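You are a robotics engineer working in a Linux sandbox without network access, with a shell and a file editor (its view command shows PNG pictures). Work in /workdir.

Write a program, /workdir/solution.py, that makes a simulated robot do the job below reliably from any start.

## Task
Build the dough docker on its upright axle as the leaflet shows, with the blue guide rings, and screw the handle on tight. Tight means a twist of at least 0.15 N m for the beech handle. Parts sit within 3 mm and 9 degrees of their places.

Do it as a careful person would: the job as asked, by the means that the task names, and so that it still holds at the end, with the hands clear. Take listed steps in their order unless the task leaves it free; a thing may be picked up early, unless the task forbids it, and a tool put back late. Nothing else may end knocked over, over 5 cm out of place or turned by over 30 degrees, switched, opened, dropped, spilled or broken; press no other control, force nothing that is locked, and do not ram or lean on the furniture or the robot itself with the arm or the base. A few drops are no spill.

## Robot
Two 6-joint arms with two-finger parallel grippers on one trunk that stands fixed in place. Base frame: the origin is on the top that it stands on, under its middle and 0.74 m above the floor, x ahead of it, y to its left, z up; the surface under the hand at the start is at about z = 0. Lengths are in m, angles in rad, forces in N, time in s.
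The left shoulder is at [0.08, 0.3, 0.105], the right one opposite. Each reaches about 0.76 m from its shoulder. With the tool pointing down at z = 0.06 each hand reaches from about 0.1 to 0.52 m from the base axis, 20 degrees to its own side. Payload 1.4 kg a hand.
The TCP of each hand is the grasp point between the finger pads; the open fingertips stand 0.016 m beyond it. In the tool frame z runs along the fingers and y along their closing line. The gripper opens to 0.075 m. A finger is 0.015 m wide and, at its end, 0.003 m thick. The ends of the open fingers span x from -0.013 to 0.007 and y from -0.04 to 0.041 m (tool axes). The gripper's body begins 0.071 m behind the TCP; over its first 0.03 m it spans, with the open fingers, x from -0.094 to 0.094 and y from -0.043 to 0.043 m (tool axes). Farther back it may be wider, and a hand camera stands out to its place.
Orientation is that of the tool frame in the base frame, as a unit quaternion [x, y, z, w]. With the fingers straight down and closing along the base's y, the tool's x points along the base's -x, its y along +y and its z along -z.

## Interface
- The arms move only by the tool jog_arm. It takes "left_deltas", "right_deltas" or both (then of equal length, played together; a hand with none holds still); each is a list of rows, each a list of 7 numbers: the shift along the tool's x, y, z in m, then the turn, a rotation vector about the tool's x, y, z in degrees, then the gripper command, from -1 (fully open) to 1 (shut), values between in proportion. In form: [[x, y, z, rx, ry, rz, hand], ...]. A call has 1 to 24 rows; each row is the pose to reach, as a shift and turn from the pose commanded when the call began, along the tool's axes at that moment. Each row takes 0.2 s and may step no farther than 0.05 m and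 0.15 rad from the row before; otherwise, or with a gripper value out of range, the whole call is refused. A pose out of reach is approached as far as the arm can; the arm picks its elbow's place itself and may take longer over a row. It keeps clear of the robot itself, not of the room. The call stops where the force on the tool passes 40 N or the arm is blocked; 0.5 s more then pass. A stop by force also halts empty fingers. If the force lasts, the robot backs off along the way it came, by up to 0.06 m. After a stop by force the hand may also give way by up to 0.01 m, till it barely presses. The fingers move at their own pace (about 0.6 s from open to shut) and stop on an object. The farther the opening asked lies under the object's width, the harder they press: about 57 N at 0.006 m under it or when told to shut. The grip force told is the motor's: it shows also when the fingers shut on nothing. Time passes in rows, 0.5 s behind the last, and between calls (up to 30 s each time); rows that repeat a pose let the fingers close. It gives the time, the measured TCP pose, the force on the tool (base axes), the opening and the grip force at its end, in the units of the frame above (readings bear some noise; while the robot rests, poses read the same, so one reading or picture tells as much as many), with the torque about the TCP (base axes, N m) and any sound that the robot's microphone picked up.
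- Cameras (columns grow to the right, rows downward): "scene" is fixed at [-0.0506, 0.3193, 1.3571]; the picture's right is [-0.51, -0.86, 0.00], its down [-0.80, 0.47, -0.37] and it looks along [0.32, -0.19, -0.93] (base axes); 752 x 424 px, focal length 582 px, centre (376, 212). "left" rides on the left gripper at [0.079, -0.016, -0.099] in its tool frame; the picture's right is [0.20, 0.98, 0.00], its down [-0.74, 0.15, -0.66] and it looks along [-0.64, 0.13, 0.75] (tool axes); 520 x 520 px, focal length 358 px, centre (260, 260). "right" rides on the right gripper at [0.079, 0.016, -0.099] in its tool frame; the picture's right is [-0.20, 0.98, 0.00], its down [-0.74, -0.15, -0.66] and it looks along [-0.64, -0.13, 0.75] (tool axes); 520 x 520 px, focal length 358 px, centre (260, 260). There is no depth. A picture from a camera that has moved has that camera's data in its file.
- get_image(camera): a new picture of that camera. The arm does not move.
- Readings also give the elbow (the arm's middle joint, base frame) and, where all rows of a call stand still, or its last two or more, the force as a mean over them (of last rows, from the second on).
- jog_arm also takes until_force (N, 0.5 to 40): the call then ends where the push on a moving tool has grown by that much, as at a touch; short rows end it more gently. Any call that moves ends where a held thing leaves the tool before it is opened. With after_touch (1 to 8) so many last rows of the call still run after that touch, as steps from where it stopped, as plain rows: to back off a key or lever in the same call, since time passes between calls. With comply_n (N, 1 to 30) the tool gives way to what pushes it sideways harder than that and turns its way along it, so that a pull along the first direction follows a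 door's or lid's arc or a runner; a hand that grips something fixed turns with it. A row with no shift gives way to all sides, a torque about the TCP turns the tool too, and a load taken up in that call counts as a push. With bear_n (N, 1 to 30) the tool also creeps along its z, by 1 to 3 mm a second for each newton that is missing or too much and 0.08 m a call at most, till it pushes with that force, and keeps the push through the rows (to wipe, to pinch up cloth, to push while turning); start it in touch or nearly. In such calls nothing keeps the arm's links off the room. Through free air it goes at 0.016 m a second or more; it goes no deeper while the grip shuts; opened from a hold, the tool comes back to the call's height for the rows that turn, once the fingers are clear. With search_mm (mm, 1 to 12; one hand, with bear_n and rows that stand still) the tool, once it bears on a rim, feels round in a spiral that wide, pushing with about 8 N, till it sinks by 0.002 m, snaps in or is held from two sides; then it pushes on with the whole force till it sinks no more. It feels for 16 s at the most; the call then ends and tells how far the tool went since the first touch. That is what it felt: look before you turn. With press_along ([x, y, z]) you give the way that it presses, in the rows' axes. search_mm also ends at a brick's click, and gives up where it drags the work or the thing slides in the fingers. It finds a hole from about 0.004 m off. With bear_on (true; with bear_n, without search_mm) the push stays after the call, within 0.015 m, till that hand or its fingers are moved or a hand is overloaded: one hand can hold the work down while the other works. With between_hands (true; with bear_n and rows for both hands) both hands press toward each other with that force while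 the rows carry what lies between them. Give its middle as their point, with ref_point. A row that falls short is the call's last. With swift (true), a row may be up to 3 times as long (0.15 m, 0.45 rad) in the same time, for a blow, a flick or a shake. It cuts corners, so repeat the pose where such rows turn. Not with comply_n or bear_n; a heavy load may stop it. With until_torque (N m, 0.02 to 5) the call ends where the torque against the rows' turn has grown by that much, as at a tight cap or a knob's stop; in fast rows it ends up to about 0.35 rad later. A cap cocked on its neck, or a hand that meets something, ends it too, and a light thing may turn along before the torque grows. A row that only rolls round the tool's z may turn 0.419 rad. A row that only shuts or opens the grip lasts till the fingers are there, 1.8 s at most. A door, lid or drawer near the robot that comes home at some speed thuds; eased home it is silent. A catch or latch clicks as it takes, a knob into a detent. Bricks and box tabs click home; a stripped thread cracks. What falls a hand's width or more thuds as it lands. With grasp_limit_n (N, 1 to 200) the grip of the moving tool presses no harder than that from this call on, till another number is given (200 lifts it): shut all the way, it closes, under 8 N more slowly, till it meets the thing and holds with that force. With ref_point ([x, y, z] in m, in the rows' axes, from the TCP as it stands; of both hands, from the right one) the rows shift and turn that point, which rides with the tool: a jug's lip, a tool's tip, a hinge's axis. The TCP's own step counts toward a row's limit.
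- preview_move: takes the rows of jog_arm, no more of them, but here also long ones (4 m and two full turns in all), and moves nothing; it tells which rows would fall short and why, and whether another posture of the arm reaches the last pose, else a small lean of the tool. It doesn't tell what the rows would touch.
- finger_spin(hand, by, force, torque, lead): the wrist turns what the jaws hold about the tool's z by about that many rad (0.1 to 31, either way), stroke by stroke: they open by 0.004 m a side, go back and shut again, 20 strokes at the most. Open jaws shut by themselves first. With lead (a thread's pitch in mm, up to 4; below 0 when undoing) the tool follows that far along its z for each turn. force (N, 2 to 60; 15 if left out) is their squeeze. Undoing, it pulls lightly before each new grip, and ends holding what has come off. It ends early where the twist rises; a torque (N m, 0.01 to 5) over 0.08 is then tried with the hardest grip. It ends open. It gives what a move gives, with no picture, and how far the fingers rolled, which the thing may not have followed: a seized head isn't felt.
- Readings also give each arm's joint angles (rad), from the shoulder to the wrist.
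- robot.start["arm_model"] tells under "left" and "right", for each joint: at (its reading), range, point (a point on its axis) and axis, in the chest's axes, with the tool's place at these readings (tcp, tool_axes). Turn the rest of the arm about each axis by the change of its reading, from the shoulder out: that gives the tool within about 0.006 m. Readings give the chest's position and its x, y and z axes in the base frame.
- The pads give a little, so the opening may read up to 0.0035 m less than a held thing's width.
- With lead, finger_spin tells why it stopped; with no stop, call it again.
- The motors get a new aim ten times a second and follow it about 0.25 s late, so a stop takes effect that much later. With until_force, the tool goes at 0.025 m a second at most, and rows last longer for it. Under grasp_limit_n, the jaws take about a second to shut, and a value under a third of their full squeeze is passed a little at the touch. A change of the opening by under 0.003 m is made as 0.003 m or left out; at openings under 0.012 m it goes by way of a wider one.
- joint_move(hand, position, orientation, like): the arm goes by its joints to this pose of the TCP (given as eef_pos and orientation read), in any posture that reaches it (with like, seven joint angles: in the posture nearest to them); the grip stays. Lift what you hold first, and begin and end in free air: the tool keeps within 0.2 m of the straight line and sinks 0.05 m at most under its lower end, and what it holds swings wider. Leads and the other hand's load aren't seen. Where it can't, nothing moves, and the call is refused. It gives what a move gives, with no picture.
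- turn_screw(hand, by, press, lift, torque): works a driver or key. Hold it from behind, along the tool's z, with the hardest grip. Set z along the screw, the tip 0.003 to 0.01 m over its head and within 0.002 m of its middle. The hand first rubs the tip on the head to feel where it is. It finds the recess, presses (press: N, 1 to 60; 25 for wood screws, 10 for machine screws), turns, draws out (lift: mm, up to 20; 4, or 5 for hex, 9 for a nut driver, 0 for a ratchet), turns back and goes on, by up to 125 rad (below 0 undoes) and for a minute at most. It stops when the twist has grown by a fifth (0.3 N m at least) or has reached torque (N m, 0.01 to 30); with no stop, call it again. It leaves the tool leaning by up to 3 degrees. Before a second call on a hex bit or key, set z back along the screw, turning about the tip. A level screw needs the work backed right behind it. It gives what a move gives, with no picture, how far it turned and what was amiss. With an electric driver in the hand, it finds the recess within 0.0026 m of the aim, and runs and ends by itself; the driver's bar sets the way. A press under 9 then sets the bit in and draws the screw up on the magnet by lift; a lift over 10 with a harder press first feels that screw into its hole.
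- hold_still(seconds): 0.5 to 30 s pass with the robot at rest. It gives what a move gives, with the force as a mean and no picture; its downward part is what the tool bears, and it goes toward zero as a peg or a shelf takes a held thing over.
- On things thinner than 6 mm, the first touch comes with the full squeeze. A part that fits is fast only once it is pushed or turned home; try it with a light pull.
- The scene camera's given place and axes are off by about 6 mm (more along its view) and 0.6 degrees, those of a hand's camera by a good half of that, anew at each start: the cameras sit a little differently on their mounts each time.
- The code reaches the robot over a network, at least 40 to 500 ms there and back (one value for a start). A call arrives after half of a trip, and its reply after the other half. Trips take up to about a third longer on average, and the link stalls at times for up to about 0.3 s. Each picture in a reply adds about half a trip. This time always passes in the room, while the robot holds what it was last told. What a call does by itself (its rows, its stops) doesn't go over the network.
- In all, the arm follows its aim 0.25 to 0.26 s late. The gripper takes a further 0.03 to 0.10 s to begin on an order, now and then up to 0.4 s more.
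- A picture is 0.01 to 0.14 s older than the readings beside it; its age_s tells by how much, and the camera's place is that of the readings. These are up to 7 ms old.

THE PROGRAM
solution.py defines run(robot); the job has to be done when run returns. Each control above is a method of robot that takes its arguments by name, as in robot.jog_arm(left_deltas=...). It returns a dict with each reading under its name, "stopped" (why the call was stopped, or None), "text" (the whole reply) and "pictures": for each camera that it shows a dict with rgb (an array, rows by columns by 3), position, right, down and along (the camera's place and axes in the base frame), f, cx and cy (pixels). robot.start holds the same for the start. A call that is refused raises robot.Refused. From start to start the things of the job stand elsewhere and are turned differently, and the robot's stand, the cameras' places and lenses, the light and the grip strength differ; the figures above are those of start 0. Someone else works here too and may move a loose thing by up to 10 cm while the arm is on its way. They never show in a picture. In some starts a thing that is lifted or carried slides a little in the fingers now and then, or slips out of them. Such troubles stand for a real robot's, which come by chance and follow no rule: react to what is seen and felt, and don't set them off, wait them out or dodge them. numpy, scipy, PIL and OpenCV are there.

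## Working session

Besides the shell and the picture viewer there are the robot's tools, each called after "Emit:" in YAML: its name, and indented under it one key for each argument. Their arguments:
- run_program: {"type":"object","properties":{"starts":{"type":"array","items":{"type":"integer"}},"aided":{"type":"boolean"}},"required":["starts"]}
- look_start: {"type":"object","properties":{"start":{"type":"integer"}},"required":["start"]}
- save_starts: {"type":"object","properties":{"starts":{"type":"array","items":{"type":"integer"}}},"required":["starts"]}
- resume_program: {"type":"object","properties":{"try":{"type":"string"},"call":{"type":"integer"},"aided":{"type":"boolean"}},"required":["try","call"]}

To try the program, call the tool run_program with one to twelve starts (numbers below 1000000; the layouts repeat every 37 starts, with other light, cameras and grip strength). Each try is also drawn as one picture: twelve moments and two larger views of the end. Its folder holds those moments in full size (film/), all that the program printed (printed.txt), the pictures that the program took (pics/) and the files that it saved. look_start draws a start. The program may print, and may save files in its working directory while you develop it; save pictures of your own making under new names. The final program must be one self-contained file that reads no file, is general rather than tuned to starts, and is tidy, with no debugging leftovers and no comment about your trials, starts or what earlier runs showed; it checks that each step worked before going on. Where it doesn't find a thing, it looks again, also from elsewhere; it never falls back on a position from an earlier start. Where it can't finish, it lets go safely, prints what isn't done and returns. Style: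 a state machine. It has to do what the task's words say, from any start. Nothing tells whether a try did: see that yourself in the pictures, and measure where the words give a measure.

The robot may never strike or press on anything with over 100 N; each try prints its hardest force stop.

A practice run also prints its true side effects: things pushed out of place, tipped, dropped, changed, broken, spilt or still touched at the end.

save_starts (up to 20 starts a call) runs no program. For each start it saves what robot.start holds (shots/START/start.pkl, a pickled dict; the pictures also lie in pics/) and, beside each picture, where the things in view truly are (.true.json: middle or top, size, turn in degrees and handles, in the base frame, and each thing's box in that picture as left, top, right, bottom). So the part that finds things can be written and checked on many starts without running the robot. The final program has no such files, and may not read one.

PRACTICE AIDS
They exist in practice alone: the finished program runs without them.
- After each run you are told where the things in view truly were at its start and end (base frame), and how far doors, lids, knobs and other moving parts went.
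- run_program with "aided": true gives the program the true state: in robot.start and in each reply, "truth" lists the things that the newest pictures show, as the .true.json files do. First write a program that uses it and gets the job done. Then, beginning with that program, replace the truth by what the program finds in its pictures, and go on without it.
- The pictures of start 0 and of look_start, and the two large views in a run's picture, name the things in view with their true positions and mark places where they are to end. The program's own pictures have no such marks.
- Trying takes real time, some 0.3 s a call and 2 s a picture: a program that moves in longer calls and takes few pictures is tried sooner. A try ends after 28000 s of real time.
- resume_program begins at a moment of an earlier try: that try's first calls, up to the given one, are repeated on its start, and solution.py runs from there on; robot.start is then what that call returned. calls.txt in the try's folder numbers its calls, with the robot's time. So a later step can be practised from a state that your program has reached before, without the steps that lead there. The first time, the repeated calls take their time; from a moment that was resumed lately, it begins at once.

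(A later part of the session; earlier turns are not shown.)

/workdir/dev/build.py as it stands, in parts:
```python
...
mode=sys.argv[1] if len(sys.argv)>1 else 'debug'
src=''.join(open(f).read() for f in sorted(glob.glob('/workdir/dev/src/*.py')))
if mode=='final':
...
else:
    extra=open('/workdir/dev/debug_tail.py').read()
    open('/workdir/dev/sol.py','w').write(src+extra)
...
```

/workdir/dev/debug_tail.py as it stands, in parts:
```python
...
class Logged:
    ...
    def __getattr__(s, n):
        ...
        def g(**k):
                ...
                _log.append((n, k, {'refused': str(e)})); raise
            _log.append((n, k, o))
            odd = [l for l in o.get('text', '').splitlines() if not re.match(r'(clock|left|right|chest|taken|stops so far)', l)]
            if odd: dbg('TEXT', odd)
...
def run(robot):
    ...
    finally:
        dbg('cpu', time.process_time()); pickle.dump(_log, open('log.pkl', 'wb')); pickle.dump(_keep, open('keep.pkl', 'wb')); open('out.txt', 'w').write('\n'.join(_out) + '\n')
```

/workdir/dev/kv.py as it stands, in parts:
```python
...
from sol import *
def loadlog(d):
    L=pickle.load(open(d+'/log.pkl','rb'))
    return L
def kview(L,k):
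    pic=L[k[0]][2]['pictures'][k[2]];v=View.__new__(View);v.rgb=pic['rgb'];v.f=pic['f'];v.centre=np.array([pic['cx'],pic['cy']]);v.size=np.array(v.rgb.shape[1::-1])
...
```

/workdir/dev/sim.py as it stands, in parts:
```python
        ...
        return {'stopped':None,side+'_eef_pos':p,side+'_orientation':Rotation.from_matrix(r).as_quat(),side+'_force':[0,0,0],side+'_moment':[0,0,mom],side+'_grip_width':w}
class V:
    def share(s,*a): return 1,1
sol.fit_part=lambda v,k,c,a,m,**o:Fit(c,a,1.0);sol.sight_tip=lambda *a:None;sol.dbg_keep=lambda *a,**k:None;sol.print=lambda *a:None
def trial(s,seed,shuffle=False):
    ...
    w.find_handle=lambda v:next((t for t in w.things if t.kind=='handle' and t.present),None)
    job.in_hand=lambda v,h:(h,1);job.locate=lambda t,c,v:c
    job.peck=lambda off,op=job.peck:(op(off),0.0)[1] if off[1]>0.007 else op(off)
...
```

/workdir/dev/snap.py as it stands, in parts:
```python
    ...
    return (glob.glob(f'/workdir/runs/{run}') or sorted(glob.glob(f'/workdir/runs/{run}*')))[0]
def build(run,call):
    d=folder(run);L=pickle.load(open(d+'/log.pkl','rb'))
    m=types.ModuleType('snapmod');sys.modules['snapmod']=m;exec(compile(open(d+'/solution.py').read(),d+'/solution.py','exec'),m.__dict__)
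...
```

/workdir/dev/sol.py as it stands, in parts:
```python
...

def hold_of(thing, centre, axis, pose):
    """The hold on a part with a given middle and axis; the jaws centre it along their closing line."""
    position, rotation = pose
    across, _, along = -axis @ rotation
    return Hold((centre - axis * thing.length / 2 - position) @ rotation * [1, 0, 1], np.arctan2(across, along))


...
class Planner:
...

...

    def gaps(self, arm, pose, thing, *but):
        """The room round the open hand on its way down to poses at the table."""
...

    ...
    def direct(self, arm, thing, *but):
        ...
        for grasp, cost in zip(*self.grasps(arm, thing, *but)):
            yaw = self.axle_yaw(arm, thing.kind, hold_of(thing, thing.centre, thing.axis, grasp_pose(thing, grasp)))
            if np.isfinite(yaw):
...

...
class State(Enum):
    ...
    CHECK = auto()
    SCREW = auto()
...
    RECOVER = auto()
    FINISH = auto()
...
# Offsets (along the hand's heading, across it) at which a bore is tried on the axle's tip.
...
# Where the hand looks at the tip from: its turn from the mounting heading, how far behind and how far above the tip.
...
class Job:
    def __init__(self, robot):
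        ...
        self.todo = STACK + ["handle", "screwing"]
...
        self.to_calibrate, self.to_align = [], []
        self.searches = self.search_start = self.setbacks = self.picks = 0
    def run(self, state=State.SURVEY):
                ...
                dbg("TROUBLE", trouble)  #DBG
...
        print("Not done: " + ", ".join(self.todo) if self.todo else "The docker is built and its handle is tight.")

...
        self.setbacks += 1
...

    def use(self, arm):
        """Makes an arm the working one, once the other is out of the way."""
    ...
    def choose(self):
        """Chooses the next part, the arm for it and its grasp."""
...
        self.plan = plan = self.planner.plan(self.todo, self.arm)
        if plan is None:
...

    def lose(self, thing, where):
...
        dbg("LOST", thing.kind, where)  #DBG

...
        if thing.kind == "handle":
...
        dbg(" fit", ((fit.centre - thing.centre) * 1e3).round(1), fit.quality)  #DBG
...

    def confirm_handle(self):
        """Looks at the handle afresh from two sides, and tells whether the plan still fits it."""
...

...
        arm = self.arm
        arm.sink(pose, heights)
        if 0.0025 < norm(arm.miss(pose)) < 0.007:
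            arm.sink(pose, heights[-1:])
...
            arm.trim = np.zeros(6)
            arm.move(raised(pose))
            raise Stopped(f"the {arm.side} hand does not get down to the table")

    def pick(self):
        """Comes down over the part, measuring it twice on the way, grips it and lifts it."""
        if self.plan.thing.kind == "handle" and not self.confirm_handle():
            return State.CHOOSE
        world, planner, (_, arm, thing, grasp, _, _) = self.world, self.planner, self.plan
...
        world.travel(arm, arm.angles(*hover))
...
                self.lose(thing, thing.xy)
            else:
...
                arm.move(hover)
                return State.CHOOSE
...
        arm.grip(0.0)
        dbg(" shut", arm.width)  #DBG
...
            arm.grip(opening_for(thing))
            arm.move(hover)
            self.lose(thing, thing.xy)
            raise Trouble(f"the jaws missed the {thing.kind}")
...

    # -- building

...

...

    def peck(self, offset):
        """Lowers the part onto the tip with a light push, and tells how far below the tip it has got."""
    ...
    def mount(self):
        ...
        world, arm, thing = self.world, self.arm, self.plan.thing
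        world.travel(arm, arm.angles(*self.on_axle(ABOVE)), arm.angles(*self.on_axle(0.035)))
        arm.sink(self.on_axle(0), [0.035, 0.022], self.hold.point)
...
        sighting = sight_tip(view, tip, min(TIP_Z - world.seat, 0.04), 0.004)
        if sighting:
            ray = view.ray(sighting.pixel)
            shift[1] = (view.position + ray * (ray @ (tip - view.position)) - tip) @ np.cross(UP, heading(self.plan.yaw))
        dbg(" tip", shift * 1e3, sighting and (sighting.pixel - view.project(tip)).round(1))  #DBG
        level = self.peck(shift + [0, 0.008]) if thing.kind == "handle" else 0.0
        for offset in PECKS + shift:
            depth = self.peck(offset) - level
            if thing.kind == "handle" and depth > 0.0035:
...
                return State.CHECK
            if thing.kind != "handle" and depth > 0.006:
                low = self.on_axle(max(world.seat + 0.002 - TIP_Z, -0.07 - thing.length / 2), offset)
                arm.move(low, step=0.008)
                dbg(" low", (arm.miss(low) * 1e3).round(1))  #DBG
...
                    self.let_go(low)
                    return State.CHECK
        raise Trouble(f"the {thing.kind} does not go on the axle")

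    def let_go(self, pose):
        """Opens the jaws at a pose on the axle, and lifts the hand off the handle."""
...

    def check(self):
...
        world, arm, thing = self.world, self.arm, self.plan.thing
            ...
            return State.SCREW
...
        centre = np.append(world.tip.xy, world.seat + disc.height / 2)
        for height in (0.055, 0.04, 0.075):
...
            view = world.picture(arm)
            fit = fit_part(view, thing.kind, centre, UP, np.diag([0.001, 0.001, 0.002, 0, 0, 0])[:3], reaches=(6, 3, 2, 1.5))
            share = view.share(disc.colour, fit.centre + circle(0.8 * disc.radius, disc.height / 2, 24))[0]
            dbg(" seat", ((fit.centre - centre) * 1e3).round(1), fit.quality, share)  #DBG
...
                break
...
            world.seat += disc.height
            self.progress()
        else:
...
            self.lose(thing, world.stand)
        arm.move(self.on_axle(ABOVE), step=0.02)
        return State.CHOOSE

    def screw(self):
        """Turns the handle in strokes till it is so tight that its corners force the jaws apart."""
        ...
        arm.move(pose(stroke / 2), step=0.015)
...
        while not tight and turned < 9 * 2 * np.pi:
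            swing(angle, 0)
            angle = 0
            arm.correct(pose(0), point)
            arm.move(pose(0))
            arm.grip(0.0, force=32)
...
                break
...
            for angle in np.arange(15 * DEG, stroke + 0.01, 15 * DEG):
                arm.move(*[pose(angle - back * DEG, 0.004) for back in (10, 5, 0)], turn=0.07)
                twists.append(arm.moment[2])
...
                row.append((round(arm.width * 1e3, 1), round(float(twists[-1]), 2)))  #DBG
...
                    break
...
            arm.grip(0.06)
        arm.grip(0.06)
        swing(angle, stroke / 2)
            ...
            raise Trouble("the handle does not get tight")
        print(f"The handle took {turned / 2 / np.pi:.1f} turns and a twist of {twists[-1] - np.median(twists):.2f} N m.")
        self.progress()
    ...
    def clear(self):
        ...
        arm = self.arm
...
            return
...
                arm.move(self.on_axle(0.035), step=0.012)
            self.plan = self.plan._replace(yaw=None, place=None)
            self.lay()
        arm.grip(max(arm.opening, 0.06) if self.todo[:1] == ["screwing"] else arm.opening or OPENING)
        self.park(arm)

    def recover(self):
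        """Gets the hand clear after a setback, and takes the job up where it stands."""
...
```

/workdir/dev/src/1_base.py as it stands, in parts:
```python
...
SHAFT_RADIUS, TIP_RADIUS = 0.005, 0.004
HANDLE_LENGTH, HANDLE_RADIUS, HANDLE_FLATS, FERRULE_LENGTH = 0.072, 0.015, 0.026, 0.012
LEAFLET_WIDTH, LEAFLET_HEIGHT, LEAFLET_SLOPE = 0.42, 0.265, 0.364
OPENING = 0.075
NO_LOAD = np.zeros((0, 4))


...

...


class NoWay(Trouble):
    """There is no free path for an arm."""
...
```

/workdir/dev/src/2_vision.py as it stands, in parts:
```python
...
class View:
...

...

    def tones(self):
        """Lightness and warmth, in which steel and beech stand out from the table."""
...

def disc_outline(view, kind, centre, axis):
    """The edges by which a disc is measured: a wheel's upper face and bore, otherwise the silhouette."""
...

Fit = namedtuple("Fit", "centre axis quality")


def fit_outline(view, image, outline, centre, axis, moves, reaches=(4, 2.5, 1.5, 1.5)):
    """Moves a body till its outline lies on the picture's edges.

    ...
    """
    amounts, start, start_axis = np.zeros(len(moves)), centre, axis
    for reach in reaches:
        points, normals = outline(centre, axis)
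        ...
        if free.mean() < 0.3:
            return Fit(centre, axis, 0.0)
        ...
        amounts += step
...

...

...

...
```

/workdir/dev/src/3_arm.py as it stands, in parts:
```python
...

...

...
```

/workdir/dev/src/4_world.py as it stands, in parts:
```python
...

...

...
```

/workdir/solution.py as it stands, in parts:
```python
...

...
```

View /workdir/dev/a.png

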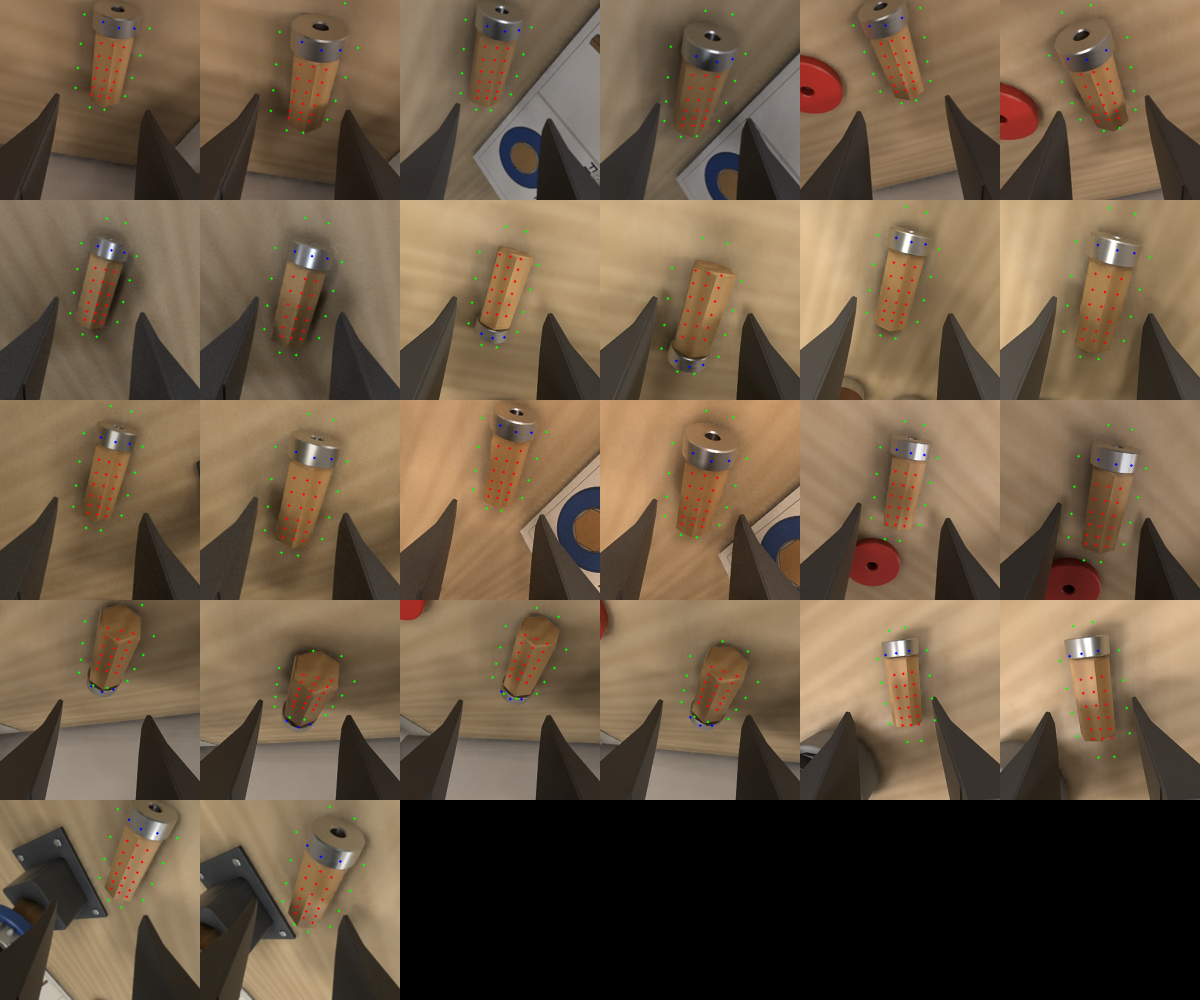

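```bash
cd /workdir/dev; cat > ed.py <<'EOF'
def sub(f,a,b):
    f='/workdir/dev/src/'+{'B':'1_base','V':'2_vision','A':'3_arm','W':'4_world','P':'5_plan','J':'6_job'}[f]+'.py'
    s=open(f).read();assert s.count(a)==1,(f,s.count(a),a);open(f,'w').write(s.replace(a,b))
def cut(f,a,b,new=''):
    """replaces from the start of a up to the start of b"""
    f='/workdir/dev/src/'+{'B':'1_base','V':'2_vision','A':'3_arm','W':'4_world','P':'5_plan','J':'6_job'}[f]+'.py'
    s=open(f).read();assert s.count(a)==1,(f,s.count(a),a);i=s.index(a);j=s.index(b,i+1);open(f,'w').write(s[:i]+new+s[j:])
EOF
grep -c crank src/3_arm.py; grep -c usable src/3_arm.py; python - <<'EOF'
from ed import *
sub('B','''class NoWay(Trouble):''','''class Slipped(Trouble):
    """A part has left the hand."""


class NoWay(Trouble):''')
sub('B','''OPENING = 0.075
''','''OPENING = 0.075
NO_LOAD = np.zeros((0, 4))
''')
sub('P','''NO_LOAD = np.zeros((0, 4))
''','')
# memory
sub('V','''    def tones(self):''','''    def shed(self, *colours):
        """Frees the memory of the ratings that are not needed any more."""
        self.colours = {name: value for name, value in self.colours.items() if name not in colours}

    def tones(self):''')
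sub('W','''        self.views.append(view)
        self.assign(view.sightings, 0.008)
''','''        view.shed("blue", "red", "brass")
        self.views.append(view)
        self.assign(view.sightings, 0.008)
''')
sub('W','''        known = [thing for thing in self.things if thing.present]
''','''        known = [thing for thing in self.things if thing.present and thing.kind in DISCS]
''')
sub('W','"""Adds the discs that a view shows, and strikes out the things whose places it shows empty."""','"""Adds the discs that a view shows, and strikes out those whose places it shows empty."""')
sub('W','''    def on_stack(self, sighting):''','''    def thin_out(self):
        """Keeps no more of the views so far than it takes to find the handle and the clutter."""
        for view in self.views:
            view.rgb = None
            view.shed("white", "dark")

    def on_stack(self, sighting):''')
# wall, other arm
sub('W','''            found.append(column(column(face, abs(along), LEAFLET_WIDTH / 2 + 0.005), z, LEAFLET_HEIGHT) - 0.002)
''','''            wall = 2 * LEAFLET_SLOPE * LEAFLET_HEIGHT - back
            found += [column(column(face, abs(along), LEAFLET_WIDTH / 2 + 0.005), z, LEAFLET_HEIGHT) - 0.002, wall]
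''')
sub('W','other_radii[-24::2] - 0.03','other_radii[-24::2] - 0.07')
# slips
sub('A','self.opening, self.load = OPENING, np.zeros((0, 4))','self.opening, self.load, self.span = OPENING, NO_LOAD, None')
sub('A','''                self.aim, self.trim = self.read, np.zeros(6)
                raise Stopped(f"the {self.side} arm was {reply['stopped']}")
''','''                self.aim, self.trim = self.read, np.zeros(6)
            if self.span and not self.spans(self.span):
                self.load, self.span = NO_LOAD, None
                raise Slipped(f"the part slipped out of the {self.side} hand")
            if reply["stopped"]:
                raise Stopped(f"the {self.side} arm was {reply['stopped']}")
''')
sub('A','''    def grip(self, opening, force=200):
        self.opening = opening
        self.send([self.aim] * 3, grasp_limit_n=force)
''','''    def grip(self, opening, force=200):
        self.opening, self.load, self.span = opening, NO_LOAD, None
        self.send([self.aim] * 3, grasp_limit_n=force)

    def spans(self, width):
        """Whether the shut jaws hold something of about a width."""
        return abs(self.width - width) < 0.005
''')
sub('J','''    SCREW = auto()
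''','''    SCREW = auto()
    SLIP = auto()
''')
sub('J','''PECKS = 0.0016 * np.array([(0, 0), (1, 0), (-1, 0), (0, 1), (0, -1), (2, 0), (-2, 0), (1.2, 1), (-1.2, 1), (1.2, -1),
                           (-1.2, -1), (3, 0), (-3, 0)])''','''PECKS = 0.0016 * np.array([(0, 0), (-1, 0), (1, 0), (0, 1), (0, -1), (-2, 0), (2, 0), (1.2, 1), (-1.2, 1), (1.2, -1), (-1.2, -1),
                           (-3, 0), (3, 0), (2.5, 1), (-2.5, 1), (2.5, -1), (-2.5, -1), (0, 2), (0, -2), (-4, 0), (4, 0)])''')
sub('J','''        self.arm = self.plan = self.hold = self.gripped = self.reference = self.lost_at = None
''','''        self.arm = self.plan = self.hold = self.gripped = self.lost_at = None
        self.threaded = False
''')
cut('J','''                self.setbacks += 1
''','''        print("Not done''','''                state = self.after(state, trouble)
''')
sub('J','''    def use(self, arm):''','''    def after(self, state, trouble):
        """The state that follows a trouble."""
        if state in (State.FINISH, State.RELEASE):
            return State.RELEASE if state is State.FINISH else State.DONE
        if isinstance(trouble, Slipped):
            return State.SLIP
        if state is State.PICK:
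            self.planner.block(self.arm, grasp_pose(self.plan.thing, self.plan.grasp))
        self.setbacks += 1
        return State.RECOVER if self.setbacks < 8 else State.FINISH

    def use(self, arm):''')
sub('P','''    def gaps(self, arm, pose, thing, *but):''','''    def block(self, arm, pose):
        """Keeps an arm from trying again what did not work at a pose."""
        self.blocked.append((arm, arm.angles(*pose)))

    def gaps(self, arm, pose, thing, *but):''')
sub('J','''        """Chooses the next part, the arm for it and its grasp."""
''','''        """Chooses the next part, the arm for it and its grasp."""
        self.world.thin_out()
''')
cut('J','    def lose(self, thing, where):','    def confirm_handle(self):','''    def lose(self, thing, where):
        thing.present, self.lost_at = False, where[:2]
        dbg("LOST", thing.kind, where)  #DBG

    def locate(self, thing):
        """The part's middle as a close picture shows it, or None if it is not where it was thought to be."""
        view = self.world.look(self.arm)
        if thing.kind == "handle":
            shares = [view.share(colour, points @ rot(thing.yaw * UP).T + np.append(thing.xy, 0))[0] for colour, points in HANDLE]
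            dbg(" handle", np.round(shares, 1))  #DBG
            return thing.centre if min(shares[:2]) > 0.45 else None
        fit = fit_part(view, thing.kind, thing.centre, UP, np.diag([0.004, 0.004, 0.001, 0, 0, 0])[:3], reaches=(8, 4, 2, 1.5))
        dbg(" fit", ((fit.centre - thing.centre) * 1e3).round(1), fit.quality)  #DBG
        return fit.centre if thing.present and fit.quality > 0.45 and norm(fit.centre - thing.centre) < 0.008 else None

''')
cut('J','    def descend(self, pose, heights):','    # -- building','''    def descend(self, pose, heights, tolerance):
        """Comes down to a pose at the table."""
        arm = self.arm
        arm.sink(pose, heights)
        if 0.0025 < norm(arm.miss(pose)) < 0.007:
            arm.sink(pose, heights[-1:])
        if norm(arm.miss(pose)) > tolerance:
            self.planner.block(arm, pose)
            arm.trim = np.zeros(6)
            arm.move(raised(pose))
            raise Stopped(f"the {arm.side} hand does not get down to the table")

    def pick(self):
        """Comes down over the part, measuring it twice on the way, grips it and lifts it."""
        if self.plan.thing.kind == "handle" and not self.confirm_handle():
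            return State.CHOOSE
        world, planner, (_, arm, thing, grasp, _, _) = self.world, self.planner, self.plan
        room = planner.gaps(arm, grasp_pose(thing, grasp[None]), thing)[0]
        hover, arm.opening = raised(grasp_pose(thing, grasp)), opening_for(thing)
        world.travel(arm, arm.angles(*hover))
        for last in (False, True):
            centre = self.locate(thing)
            if centre is None:
                self.lose(thing, thing.xy)
            else:
                thing.xy = centre[:2]
            if centre is None or planner.gaps(arm, grasp_pose(thing, grasp[None]), thing)[0] < min(room, 0.003) - 0.004:
                arm.move(hover)
                return State.CHOOSE
            if not last:
                arm.sink(grasp_pose(thing, grasp, centre), [0.034, 0.02])
        self.descend(grasp_pose(thing, grasp, centre), [0.012, 0.005, 0.0], 0.005)
        arm.grip(0.0)
        dbg(" shut", arm.width)  #DBG
        if not arm.spans(thing.span):
            arm.grip(opening_for(thing))
            arm.move(hover)
            self.lose(thing, thing.xy)
            raise Trouble(f"the jaws missed the {thing.kind}")
        self.gripped, self.hold, thing.present = arm.pose, hold_of(thing, centre, thing.axis, arm.pose), False
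        self.searches, self.lost_at, self.threaded = 0, None, False
        stations = np.linspace(0, thing.length, 7)[1::2] if thing.kind == "handle" else [thing.length / 2]
        arm.load = np.array([[*(self.hold.point + upright(self.hold) * station), thing.span / 2 + 0.002] for station in stations])
        arm.span = thing.span
        arm.move(raised(self.gripped), step=0.015)
        return State.LAY if self.plan.yaw is None else State.MOUNT

    def lay(self):
        """Lays the held part down on a free place."""
        world, arm, thing = self.world, self.arm, self.plan.thing
        planned = [] if self.plan.place is None else [self.plan.place]
        places = np.array([*planned, *self.planner.places(arm, thing, self.gripped)[:40:10], np.append(thing.xy, 0)])
        positions, rotations = shifted(self.gripped, thing, places)
        index = world.travel(arm, *arm.angles(positions + ABOVE * UP, rotations))
        self.descend((positions[index], rotations[index]), [0.025, 0.012, 0.005, 0.0005], 0.015)
        arm.grip(opening_for(thing))
        world.things.append(Thing(thing.kind, places[index, :2], thing.yaw + places[index, 2]))
        arm.move(raised((positions[index], rotations[index])))
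        return State.CHOOSE

    def slip(self):
        """Goes on after a part has left the hand, onto the axle or onto the table."""
        if self.at_axle():
            self.let_go(self.arm.pose)
            return State.CHECK
        self.lose(self.plan.thing, self.arm.pose[0])
        self.arm.grip(OPENING)
        return State.CHOOSE

''')
sub('J','''    def peck(self, offset):''','''    def at_axle(self):
        """Whether the hand has brought its part right over the axle, or onto it."""
        position, rotation = self.arm.pose
        return self.plan.yaw is not None and norm((position + rotation @ self.hold.point)[:2] - self.world.tip.xy) < 0.015

    def peck(self, offset):''')
cut('J','''        if self.dropped():
            return State.CHOOSE
        world.travel(arm, arm.angles(*self.on_axle(ABOVE))''','    def check(self):','''        world.travel(arm, arm.angles(*self.on_axle(ABOVE)), arm.angles(*self.on_axle(0.035)))
        arm.sink(self.on_axle(0), [0.035, 0.022], self.hold.point)
        view, tip, shift = world.picture(arm), np.append(world.tip.xy, TIP_Z), np.zeros(2)
        dbg_keep("hand", view, kind=thing.kind, hold=tuple(self.hold), pose=arm.bent(view.reading, arm.errors))  #DBG
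        sighting = sight_tip(view, tip, min(TIP_Z - world.seat, 0.04), 0.004)
        if sighting:
            ray = view.ray(sighting.pixel)
            shift[1] = (view.position + ray * (ray @ (tip - view.position)) - tip) @ np.cross(UP, heading(self.plan.yaw))
        dbg(" tip", shift * 1e3, sighting and (sighting.pixel - view.project(tip)).round(1))  #DBG
        level = self.peck(shift + [0, 0.008]) if thing.kind == "handle" else 0.0
        for offset in PECKS + shift:
            depth = self.peck(offset) - level
            if thing.kind == "handle" and depth > 0.0035:
                resting = self.on_axle(-depth - level, offset)
                arm.move(resting)
                self.let_go(resting)
                return State.CHECK
            if thing.kind != "handle" and depth > 0.006:
                low = self.on_axle(max(world.seat + 0.002 - TIP_Z, -0.07 - thing.length / 2), offset)
                arm.move(low, step=0.008)
                dbg(" low", (arm.miss(low) * 1e3).round(1))  #DBG
                if arm.miss(low)[2] > -0.007:
                    self.threaded = True
                    self.let_go(low)
                    return State.CHECK
        raise Trouble(f"the {thing.kind} does not go on the axle")

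    def let_go(self, pose):
        """Opens the jaws at a pose on the axle, and lifts the hand off the handle."""
        self.arm.grip(max(opening_for(self.plan.thing), 0.06))
        if self.plan.thing.kind == "handle":
            self.arm.move(raised(pose), step=0.015)

''')
cut('J','''        disc, hold = DISCS[thing.kind], hold_of(''','    def screw(self):','''        disc, seated = DISCS[thing.kind], False
        centre = np.append(world.tip.xy, world.seat + disc.height / 2)
        for height in (0.055, 0.04, 0.075):
            arm.move(self.on_axle(max(world.seat + height - TIP_Z, -0.075)), step=0.015)
            view = world.picture(arm)
            fit = fit_part(view, thing.kind, centre, UP, np.diag([0.001, 0.001, 0.002, 0, 0, 0])[:3], reaches=(6, 3, 2, 1.5))
            share = view.share(disc.colour, fit.centre + circle(0.8 * disc.radius, disc.height / 2, 24))[0]
            dbg(" seat", ((fit.centre - centre) * 1e3).round(1), fit.quality, share)  #DBG
            if seated := fit.quality > 0.5 and share > 0.15:
                break
        if seated or self.threaded:
            world.seat += disc.height
            self.progress()
        else:
            print(f"The {thing.kind} is not on the axle.")
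            self.lose(thing, world.stand)
        arm.move(self.on_axle(ABOVE), step=0.02)
        return State.CHOOSE

''')
sub('J','"""Looks whether the part is in its place on the axle."""','"""Looks whether the part is in its place; one that was felt to slide down the axle counts even if it is not seen."""')
cut('J','''        angle, turned, widths, twists, tight, there =''','''        arm.grip(0.06)
        swing(angle, stroke / 2)''','''        angle, turned, twists, tight, there = stroke / 2, 0.0, [], False, True
        while not tight and turned < 9 * 2 * np.pi:
            swing(angle, 0)
            angle = 0
            arm.correct(pose(0), point)
            arm.move(pose(0))
            arm.grip(0.0, force=32)
            if not (there := arm.spans(HANDLE_FLATS)):
                break
            narrowest = arm.width
            row = [round(arm.width * 1e3, 1)]  #DBG
            for angle in np.arange(15 * DEG, stroke + 0.01, 15 * DEG):
                arm.move(*[pose(angle - back * DEG, 0.004) for back in (10, 5, 0)], turn=0.07)
                twists.append(arm.moment[2])
                turned, narrowest = turned + 15 * DEG, min(narrowest, arm.width)
                hard = np.array(twists[-2:]) - np.median(twists) > 0.3
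                row.append((round(arm.width * 1e3, 1), round(float(twists[-1]), 2)))  #DBG
                if tight := hard.all() or (hard[-1] and arm.width > narrowest + 0.0008):
                    break
            dbg(" stroke", round(turned / DEG), (arm.miss(pose(angle), point) * 1e3).round(1), row)  #DBG
            arm.grip(0.06)
''')
sub('J','a twist of {twist:.2f} N m','a twist of {twists[-1] - np.median(twists):.2f} N m')
cut('J','''        if self.hold is not None:
            position, rotation = arm.pose''','    def recover(self):','''        if arm is None:
            return
        if arm.span:
            if self.at_axle():
                arm.move(self.on_axle(0.035), step=0.012)
            self.plan = self.plan._replace(yaw=None, place=None)
            self.lay()
        arm.grip(max(arm.opening, 0.06) if self.todo[:1] == ["screwing"] else arm.opening or OPENING)
        self.park(arm)

''')
EOF
python build.py lib && python -c "import sol"; grep -n "dropped\|holding\|in_hand\|reference\|handle_outline" src/*.py | cut -c1-120
```

```text
2
0
src/2_vision.py:222:def handle_outline(view, centre, axis):
src/2_vision.py:240:        return fit_outline(view, view.tones(), lambda *pose: handle_outline(view, *pose), centre, ax
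```

```bash
cd /workdir/dev; python - <<'EOF'
from ed import *
cut('V','def handle_outline(view, centre, axis):','def axle_outline(','''def fit_disc(view, kind, centre, moves, reaches):
    image = view.rgb @ np.float32(DISCS[kind].feature)
    return fit_outline(view, image, lambda centre, _: disc_outline(view, kind, centre), centre, moves, reaches)


''')
cut('V','def disc_outline(view, kind, centre, axis):','Fit = namedtuple','''def disc_outline(view, kind, centre):
    """The edges by which a level disc is measured: a wheel's upper face and bore, otherwise the silhouette."""
    disc = DISCS[kind]
    if kind == "wheel":
        away = np.vstack([circle(1, count=60), -circle(1, count=24)])
        points = centre + away * np.repeat([disc.radius, -BORE], [60, 24])[:, None] + UP * disc.height / 2
        return points, outward(view, points, np.cross(UP, away), away)
    rims = [circle(disc.radius - inset, side * (disc.height / 2 - 0.001 + inset), 60)
            for side in (1, -1) for inset in (0, 0.001)]
    return silhouette(view, centre + np.vstack(rims))


''')
sub('V','def fit_outline(view, image, outline, centre, axis, moves, reaches=(4, 2.5, 1.5, 1.5)):\n    """Moves a body till','def fit_outline(view, image, outline, centre, moves, reaches):\n    """Moves an upright body till')
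sub('V','    amounts, start, start_axis = np.zeros(len(moves)), centre, axis\n','    amounts, start, axis = np.zeros(len(moves)), centre, UP\n')
sub('V','rot(amounts @ moves[:, 3:]) @ start_axis','rot(amounts @ moves[:, 3:]) @ UP')
sub('V','Fit = namedtuple("Fit", "centre axis quality")','Fit = namedtuple("Fit", "centre quality")')
sub('V','return Fit(centre, axis, 0.0)','return Fit(centre, 0.0)')
sub('V','return Fit(centre, axis, float(','return Fit(centre, float(')
sub('V','disc_outline(view, kind, centre, UP)[0]','disc_outline(view, kind, centre)[0]')
sub('V','fit_part(view, kind, centre, UP, moves, reaches=(2 + round(width / 10), 2 + round(width / 40), 1.5, 1.5))','fit_disc(view, kind, centre, moves, (2 + round(width / 10), 2 + round(width / 40), 1.5, 1.5))')
sub('V','best, UP, moves, reaches=(2, 1.5, 1.5))','best, moves, (2, 1.5, 1.5))')
sub('V','    view.dbg_fit = fit  #DBG\n','')
sub('J','fit_part(view, thing.kind, thing.centre, UP, np.diag([0.004, 0.004, 0.001, 0, 0, 0])[:3], reaches=(8, 4, 2, 1.5))','fit_disc(view, thing.kind, thing.centre, np.eye(3, 6) * [[0.004], [0.004], [0.001]], (8, 4, 2, 1.5))')
sub('J','fit_part(view, thing.kind, centre, UP, np.diag([0.001, 0.001, 0.002, 0, 0, 0])[:3], reaches=(6, 3, 2, 1.5))','fit_disc(view, thing.kind, centre, np.eye(3, 6) * [[0.001], [0.001], [0.002]], (6, 3, 2, 1.5))')
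sub('B','HANDLE_LENGTH, HANDLE_RADIUS, HANDLE_FLATS, FERRULE_LENGTH = 0.072, 0.015, 0.026, 0.012','HANDLE_LENGTH, HANDLE_RADIUS, HANDLE_FLATS = 0.072, 0.015, 0.026')
sub('P','''def hold_of(thing, centre, axis, pose):
    """The hold on a part with a given middle and axis; the jaws centre it along their closing line."""
    position, rotation = pose
    across, _, along = -axis @ rotation
    return Hold((centre - axis * thing.length / 2 - position)''','''def hold_of(thing, centre, pose):
    """The hold on a part with a given middle; the jaws centre it along their closing line."""
    position, rotation = pose
    across, _, along = -thing.axis @ rotation
    return Hold((centre - thing.axis * thing.length / 2 - position)''')
sub('P','hold_of(thing, thing.centre, thing.axis, grasp_pose(thing, grasp))','hold_of(thing, thing.centre, grasp_pose(thing, grasp))')
sub('J','hold_of(thing, centre, thing.axis, arm.pose)','hold_of(thing, centre, arm.pose)')
s=open('debug_tail.py').read()
s=s.replace("_log.append((n, k, o))","_log.append((n, k, {**o, 'pictures': {c: {a: b for a, b in p.items() if a != 'rgb'} for c, p in (o.get('pictures') or {}).items()}}))")
s=s.replace("dbg('cpu', time.process_time())","dbg('cpu', time.process_time(), 'MB', __import__('resource').getrusage(0).ru_maxrss >> 10)")
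s=s.replace("(clock|left|right|chest|taken|stops so far)","(clock|left_|right_|left joints|right joints|chest|taken|stops so far)")
open('debug_tail.py','w').write(s)
s=open('sim.py').read()
s=s.replace("sol.fit_part=lambda v,k,c,a,m,**o:Fit(c,a,1.0)","sol.fit_disc=lambda v,k,c,m,r:Fit(c,1.0)").replace("job.in_hand=lambda v,h:(h,1);job.locate=lambda t,c,v:c","job.locate=lambda t:t.centre").replace("class V:\n","class V:\n    reading=np.zeros(7)\n")
open('sim.py','w').write(s)
EOF
python build.py lib; python - <<'EOF'
import pickle,cv2,os,numpy as np
d='/workdir/runs/019_start113';L=pickle.load(open(d+'/log.pkl','rb'))
I=[i for i,l in enumerate(L) if l[2].get('pictures')];print(I[:8],sorted(os.listdir(d+'/pics'))[6:16:2],{l[0] for l in L if l[2].get('pictures')})
F=sorted(f for f in os.listdir(d+'/pics') if f.endswith('png'))
i=I[3];(c,p),=L[i][2]['pictures'].items();print(F[5],c,abs(cv2.imread(d+'/pics/'+F[5])[...,::-1].astype(int)-p['rgb']).max())
EOF
cat simall.sh
```

```text
[0, 1, 6, 9, 13, 16, 18, 21] ['001_scene.json', '007_scene.json', '011_left.json', '016_left.json', '021_left.json'] {'start', 'get_image'}
011_left.png left 0
export OMP_NUM_THREADS=1 OPENBLAS_NUM_THREADS=1
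(timeout 560 python sim.py $1 $(seq 0 2 36) > /tmp/a.txt 2>&1 & timeout 560 python sim.py $1 $(seq 1 2 35) > /tmp/b.txt 2>&1; wait); cat /tmp/a.txt /tmp/b.txt | sort -n | cut -c1-220
```

```bash
cd /workdir/dev; python - <<'EOF'
s=open('snap.py').read()
s=s.replace("def build(run,call):\n    d=folder(run);L=pickle.load(open(d+'/log.pkl','rb'))","""class Pic(dict):
    def __missing__(s,k):
        import cv2
        return cv2.imread(s['file'])[...,::-1].copy()
def loadlog(d):
    L=pickle.load(open(d+'/log.pkl','rb'));F=[f for f in sorted(glob.glob(d+'/pics/*.png'),key=lambda f:int(f.split('/')[-1].split('_')[0])) if '/000_' not in f]
    for (n,k,o),f in zip([l for l in L if l[0]=='get_image'],F):
        for c,p in o['pictures'].items():
            if 'rgb' not in p: assert c in f;o['pictures'][c]=Pic(p,file=f)
    return L
def build(run,call):
    d=folder(run);L=loadlog(d)""")
open('snap.py','w').write(s)
s=open('kv.py').read();i=s.index('def loadlog');j=s.index('def kview');open('kv.py','w').write(s[:i]+'from snap import loadlog\n'+s[j:])
s=open('mem.py').read();open('mem.py','w').write(s.replace("L=pickle.load(open(d+'/log.pkl','rb'))","L=snap.loadlog(d)"))
EOF
cat > drops.py <<'EOF'

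# practice only: lets parts fall on purpose and spoils the believed hold, to try the recovery
_rng = np.random.default_rng(int(time.time() * 1000) % 100000 + __import__('os').getpid())
_send, _count, _pick = Arm.send, [None], Job.pick
def _dropping(self, poses, **options):
    if self.span and _count[0] is not None and not self.relaxing:
        if _count[0] < len(poses):
            k, _count[0], span = _count[0], None, self.span
            _send(self, poses[:k])
            dbg('DROP at', self.pose[0].round(3))
            self.span, self.opening = None, min(span + 0.008, OPENING)
            _send(self, (list(poses[k:k + 3]) + [poses[-1]] * 3)[:3])
            self.span, self.opening = span, 0.0
            return _send(self, [self.aim] * 4)
        _count[0] -= len(poses)
    return _send(self, poses, **options)
Arm.send = _dropping
def _picking(self):
    draw = _rng.random()
    _count[0] = int(_rng.integers(2, 30)) if draw < P_DROP else None
    state = _pick(self)
    if state is State.MOUNT and draw > 1 - P_SLIDE:
        self.hold = self.hold._replace(point=self.hold.point + [_rng.choice([-1, 1]) * _rng.uniform(0.003, 0.009), 0, _rng.uniform(-0.006, 0.003)])
        dbg('SLIDE', self.hold)
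    return state
Job.pick = _picking
P_DROP, P_SLIDE = 0.33, 0.07
EOF
bash simall.sh 1
```

```text
0 100 5s 280 0.13 lr llllllrrrlr right 65 108.2052 120   
1 101 5s 280 0.06 lr llllllllllr right 65 108.1859 120   
2 102 6s 291 0.06 l llllllllllll l~whe left 50 52.2811 60   
3 103 5s 278 0.11 lr lllllllllll left 70 17.5644 120   
4 104 6s 284 0.08 lr llllllllllr right 70 108.2052 120   
5 105 4s 269 0.09 r rrrrrrrrrrr right 70 95.1648 120   
6 106 6s 283 0.10 lr lllllllrrrr right 70 97.9180 120   
7 107 6s 298 0.09 lr llllllrrrllr l~col right 70 108.2062 120   
8 108 6s 284 0.12 lr llllllrlrrrr right 70 97.9610 120  ['the right arm has no free way'] 
9 109 4s 255 0.07 lr llllllllrl left 70 17.5635 120   
10 110 6s 278 0.10 lr lllllllllll left 70 17.5133 120   
11 111 6s 279 0.14 lr llllllllllr right 65 108.2052 120   
12 112 5s 277 0.08 lr lllllllllll left 70 17.5336 120   
13 113 6s 275 0.11 lr llllrrrrrrr r~whe right 70 97.9327 120   
14 114 7s 302 0.08 lr llllllllllrl r~han left 65 17.5336 120   
15 115 6s 308 0.11 l lllllllllllll l~spa l~han left 45 67.9607 60   
16 116 5s 297 0.08 lr llllllllrrrl r~blu left 70 17.5230 120   
17 117 5s 293 0.08 l llllllllllll l~han left 70 30.0694 120   
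18 118 6s 276 0.05 lr lllllllrrrl left 70 17.5538 120   
19 119 14s 221 0.09 l llllllll SEARCH  ['blue ring']
20 120 6s 282 0.08 lr lllllllllrr right 70 108.2042 120   
21 121 4s 289 0.09 l llllllllllll l~whe left 45 50.1597 60   
22 122 5s 259 0.20 lr lllllrrrrr right 70 97.9663 120   
23 123 4s 276 0.10 l lllllllllll left 45 71.2933 60   
24 124 5s 289 0.13 l llllllllllll l~spa left 45 63.8002 60   
25 125 7s 283 0.09 lr lllllllllrr right 65 108.1956 120   
26 126 6s 276 0.06 lr llllllrrrrr right 65 108.2149 120   
27 127 6s 279 0.08 lr lllllllrrll left 70 17.5327 120   
28 128 6s 274 0.07 l lllllllllll left 70 30.0212 120   
29 129 6s 281 0.10 lr lllllllllll left 70 8.5823 120   
30 130 6s 281 0.06 lr lllllllllll left 70 17.5441 120   
31 131 6s 268 0.11 lr llllllllrl left 70 7.4499 120   
32 132 9s 303 0.05 lr llllllrrrlll l~han left 65 7.8137 120   
33 133 6s 285 0.06 lr lllllllrrrr right 70 97.9637 120   
34 134 6s 279 0.07 lr llllllrrrrr right 70 108.2062 120   
35 135 7s 313 0.11 l lllllllllllll l~spa l~han left 45 63.7352 60   
36 136 4s 273 0.08 l lllllllllll left 70 83.7911 120   
```

```bash
cd /workdir/dev; python build.py debug; python -m pyflakes ../solution.py 2>/dev/null | head; ps aux | grep -c sim.py
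```

```text
1
```

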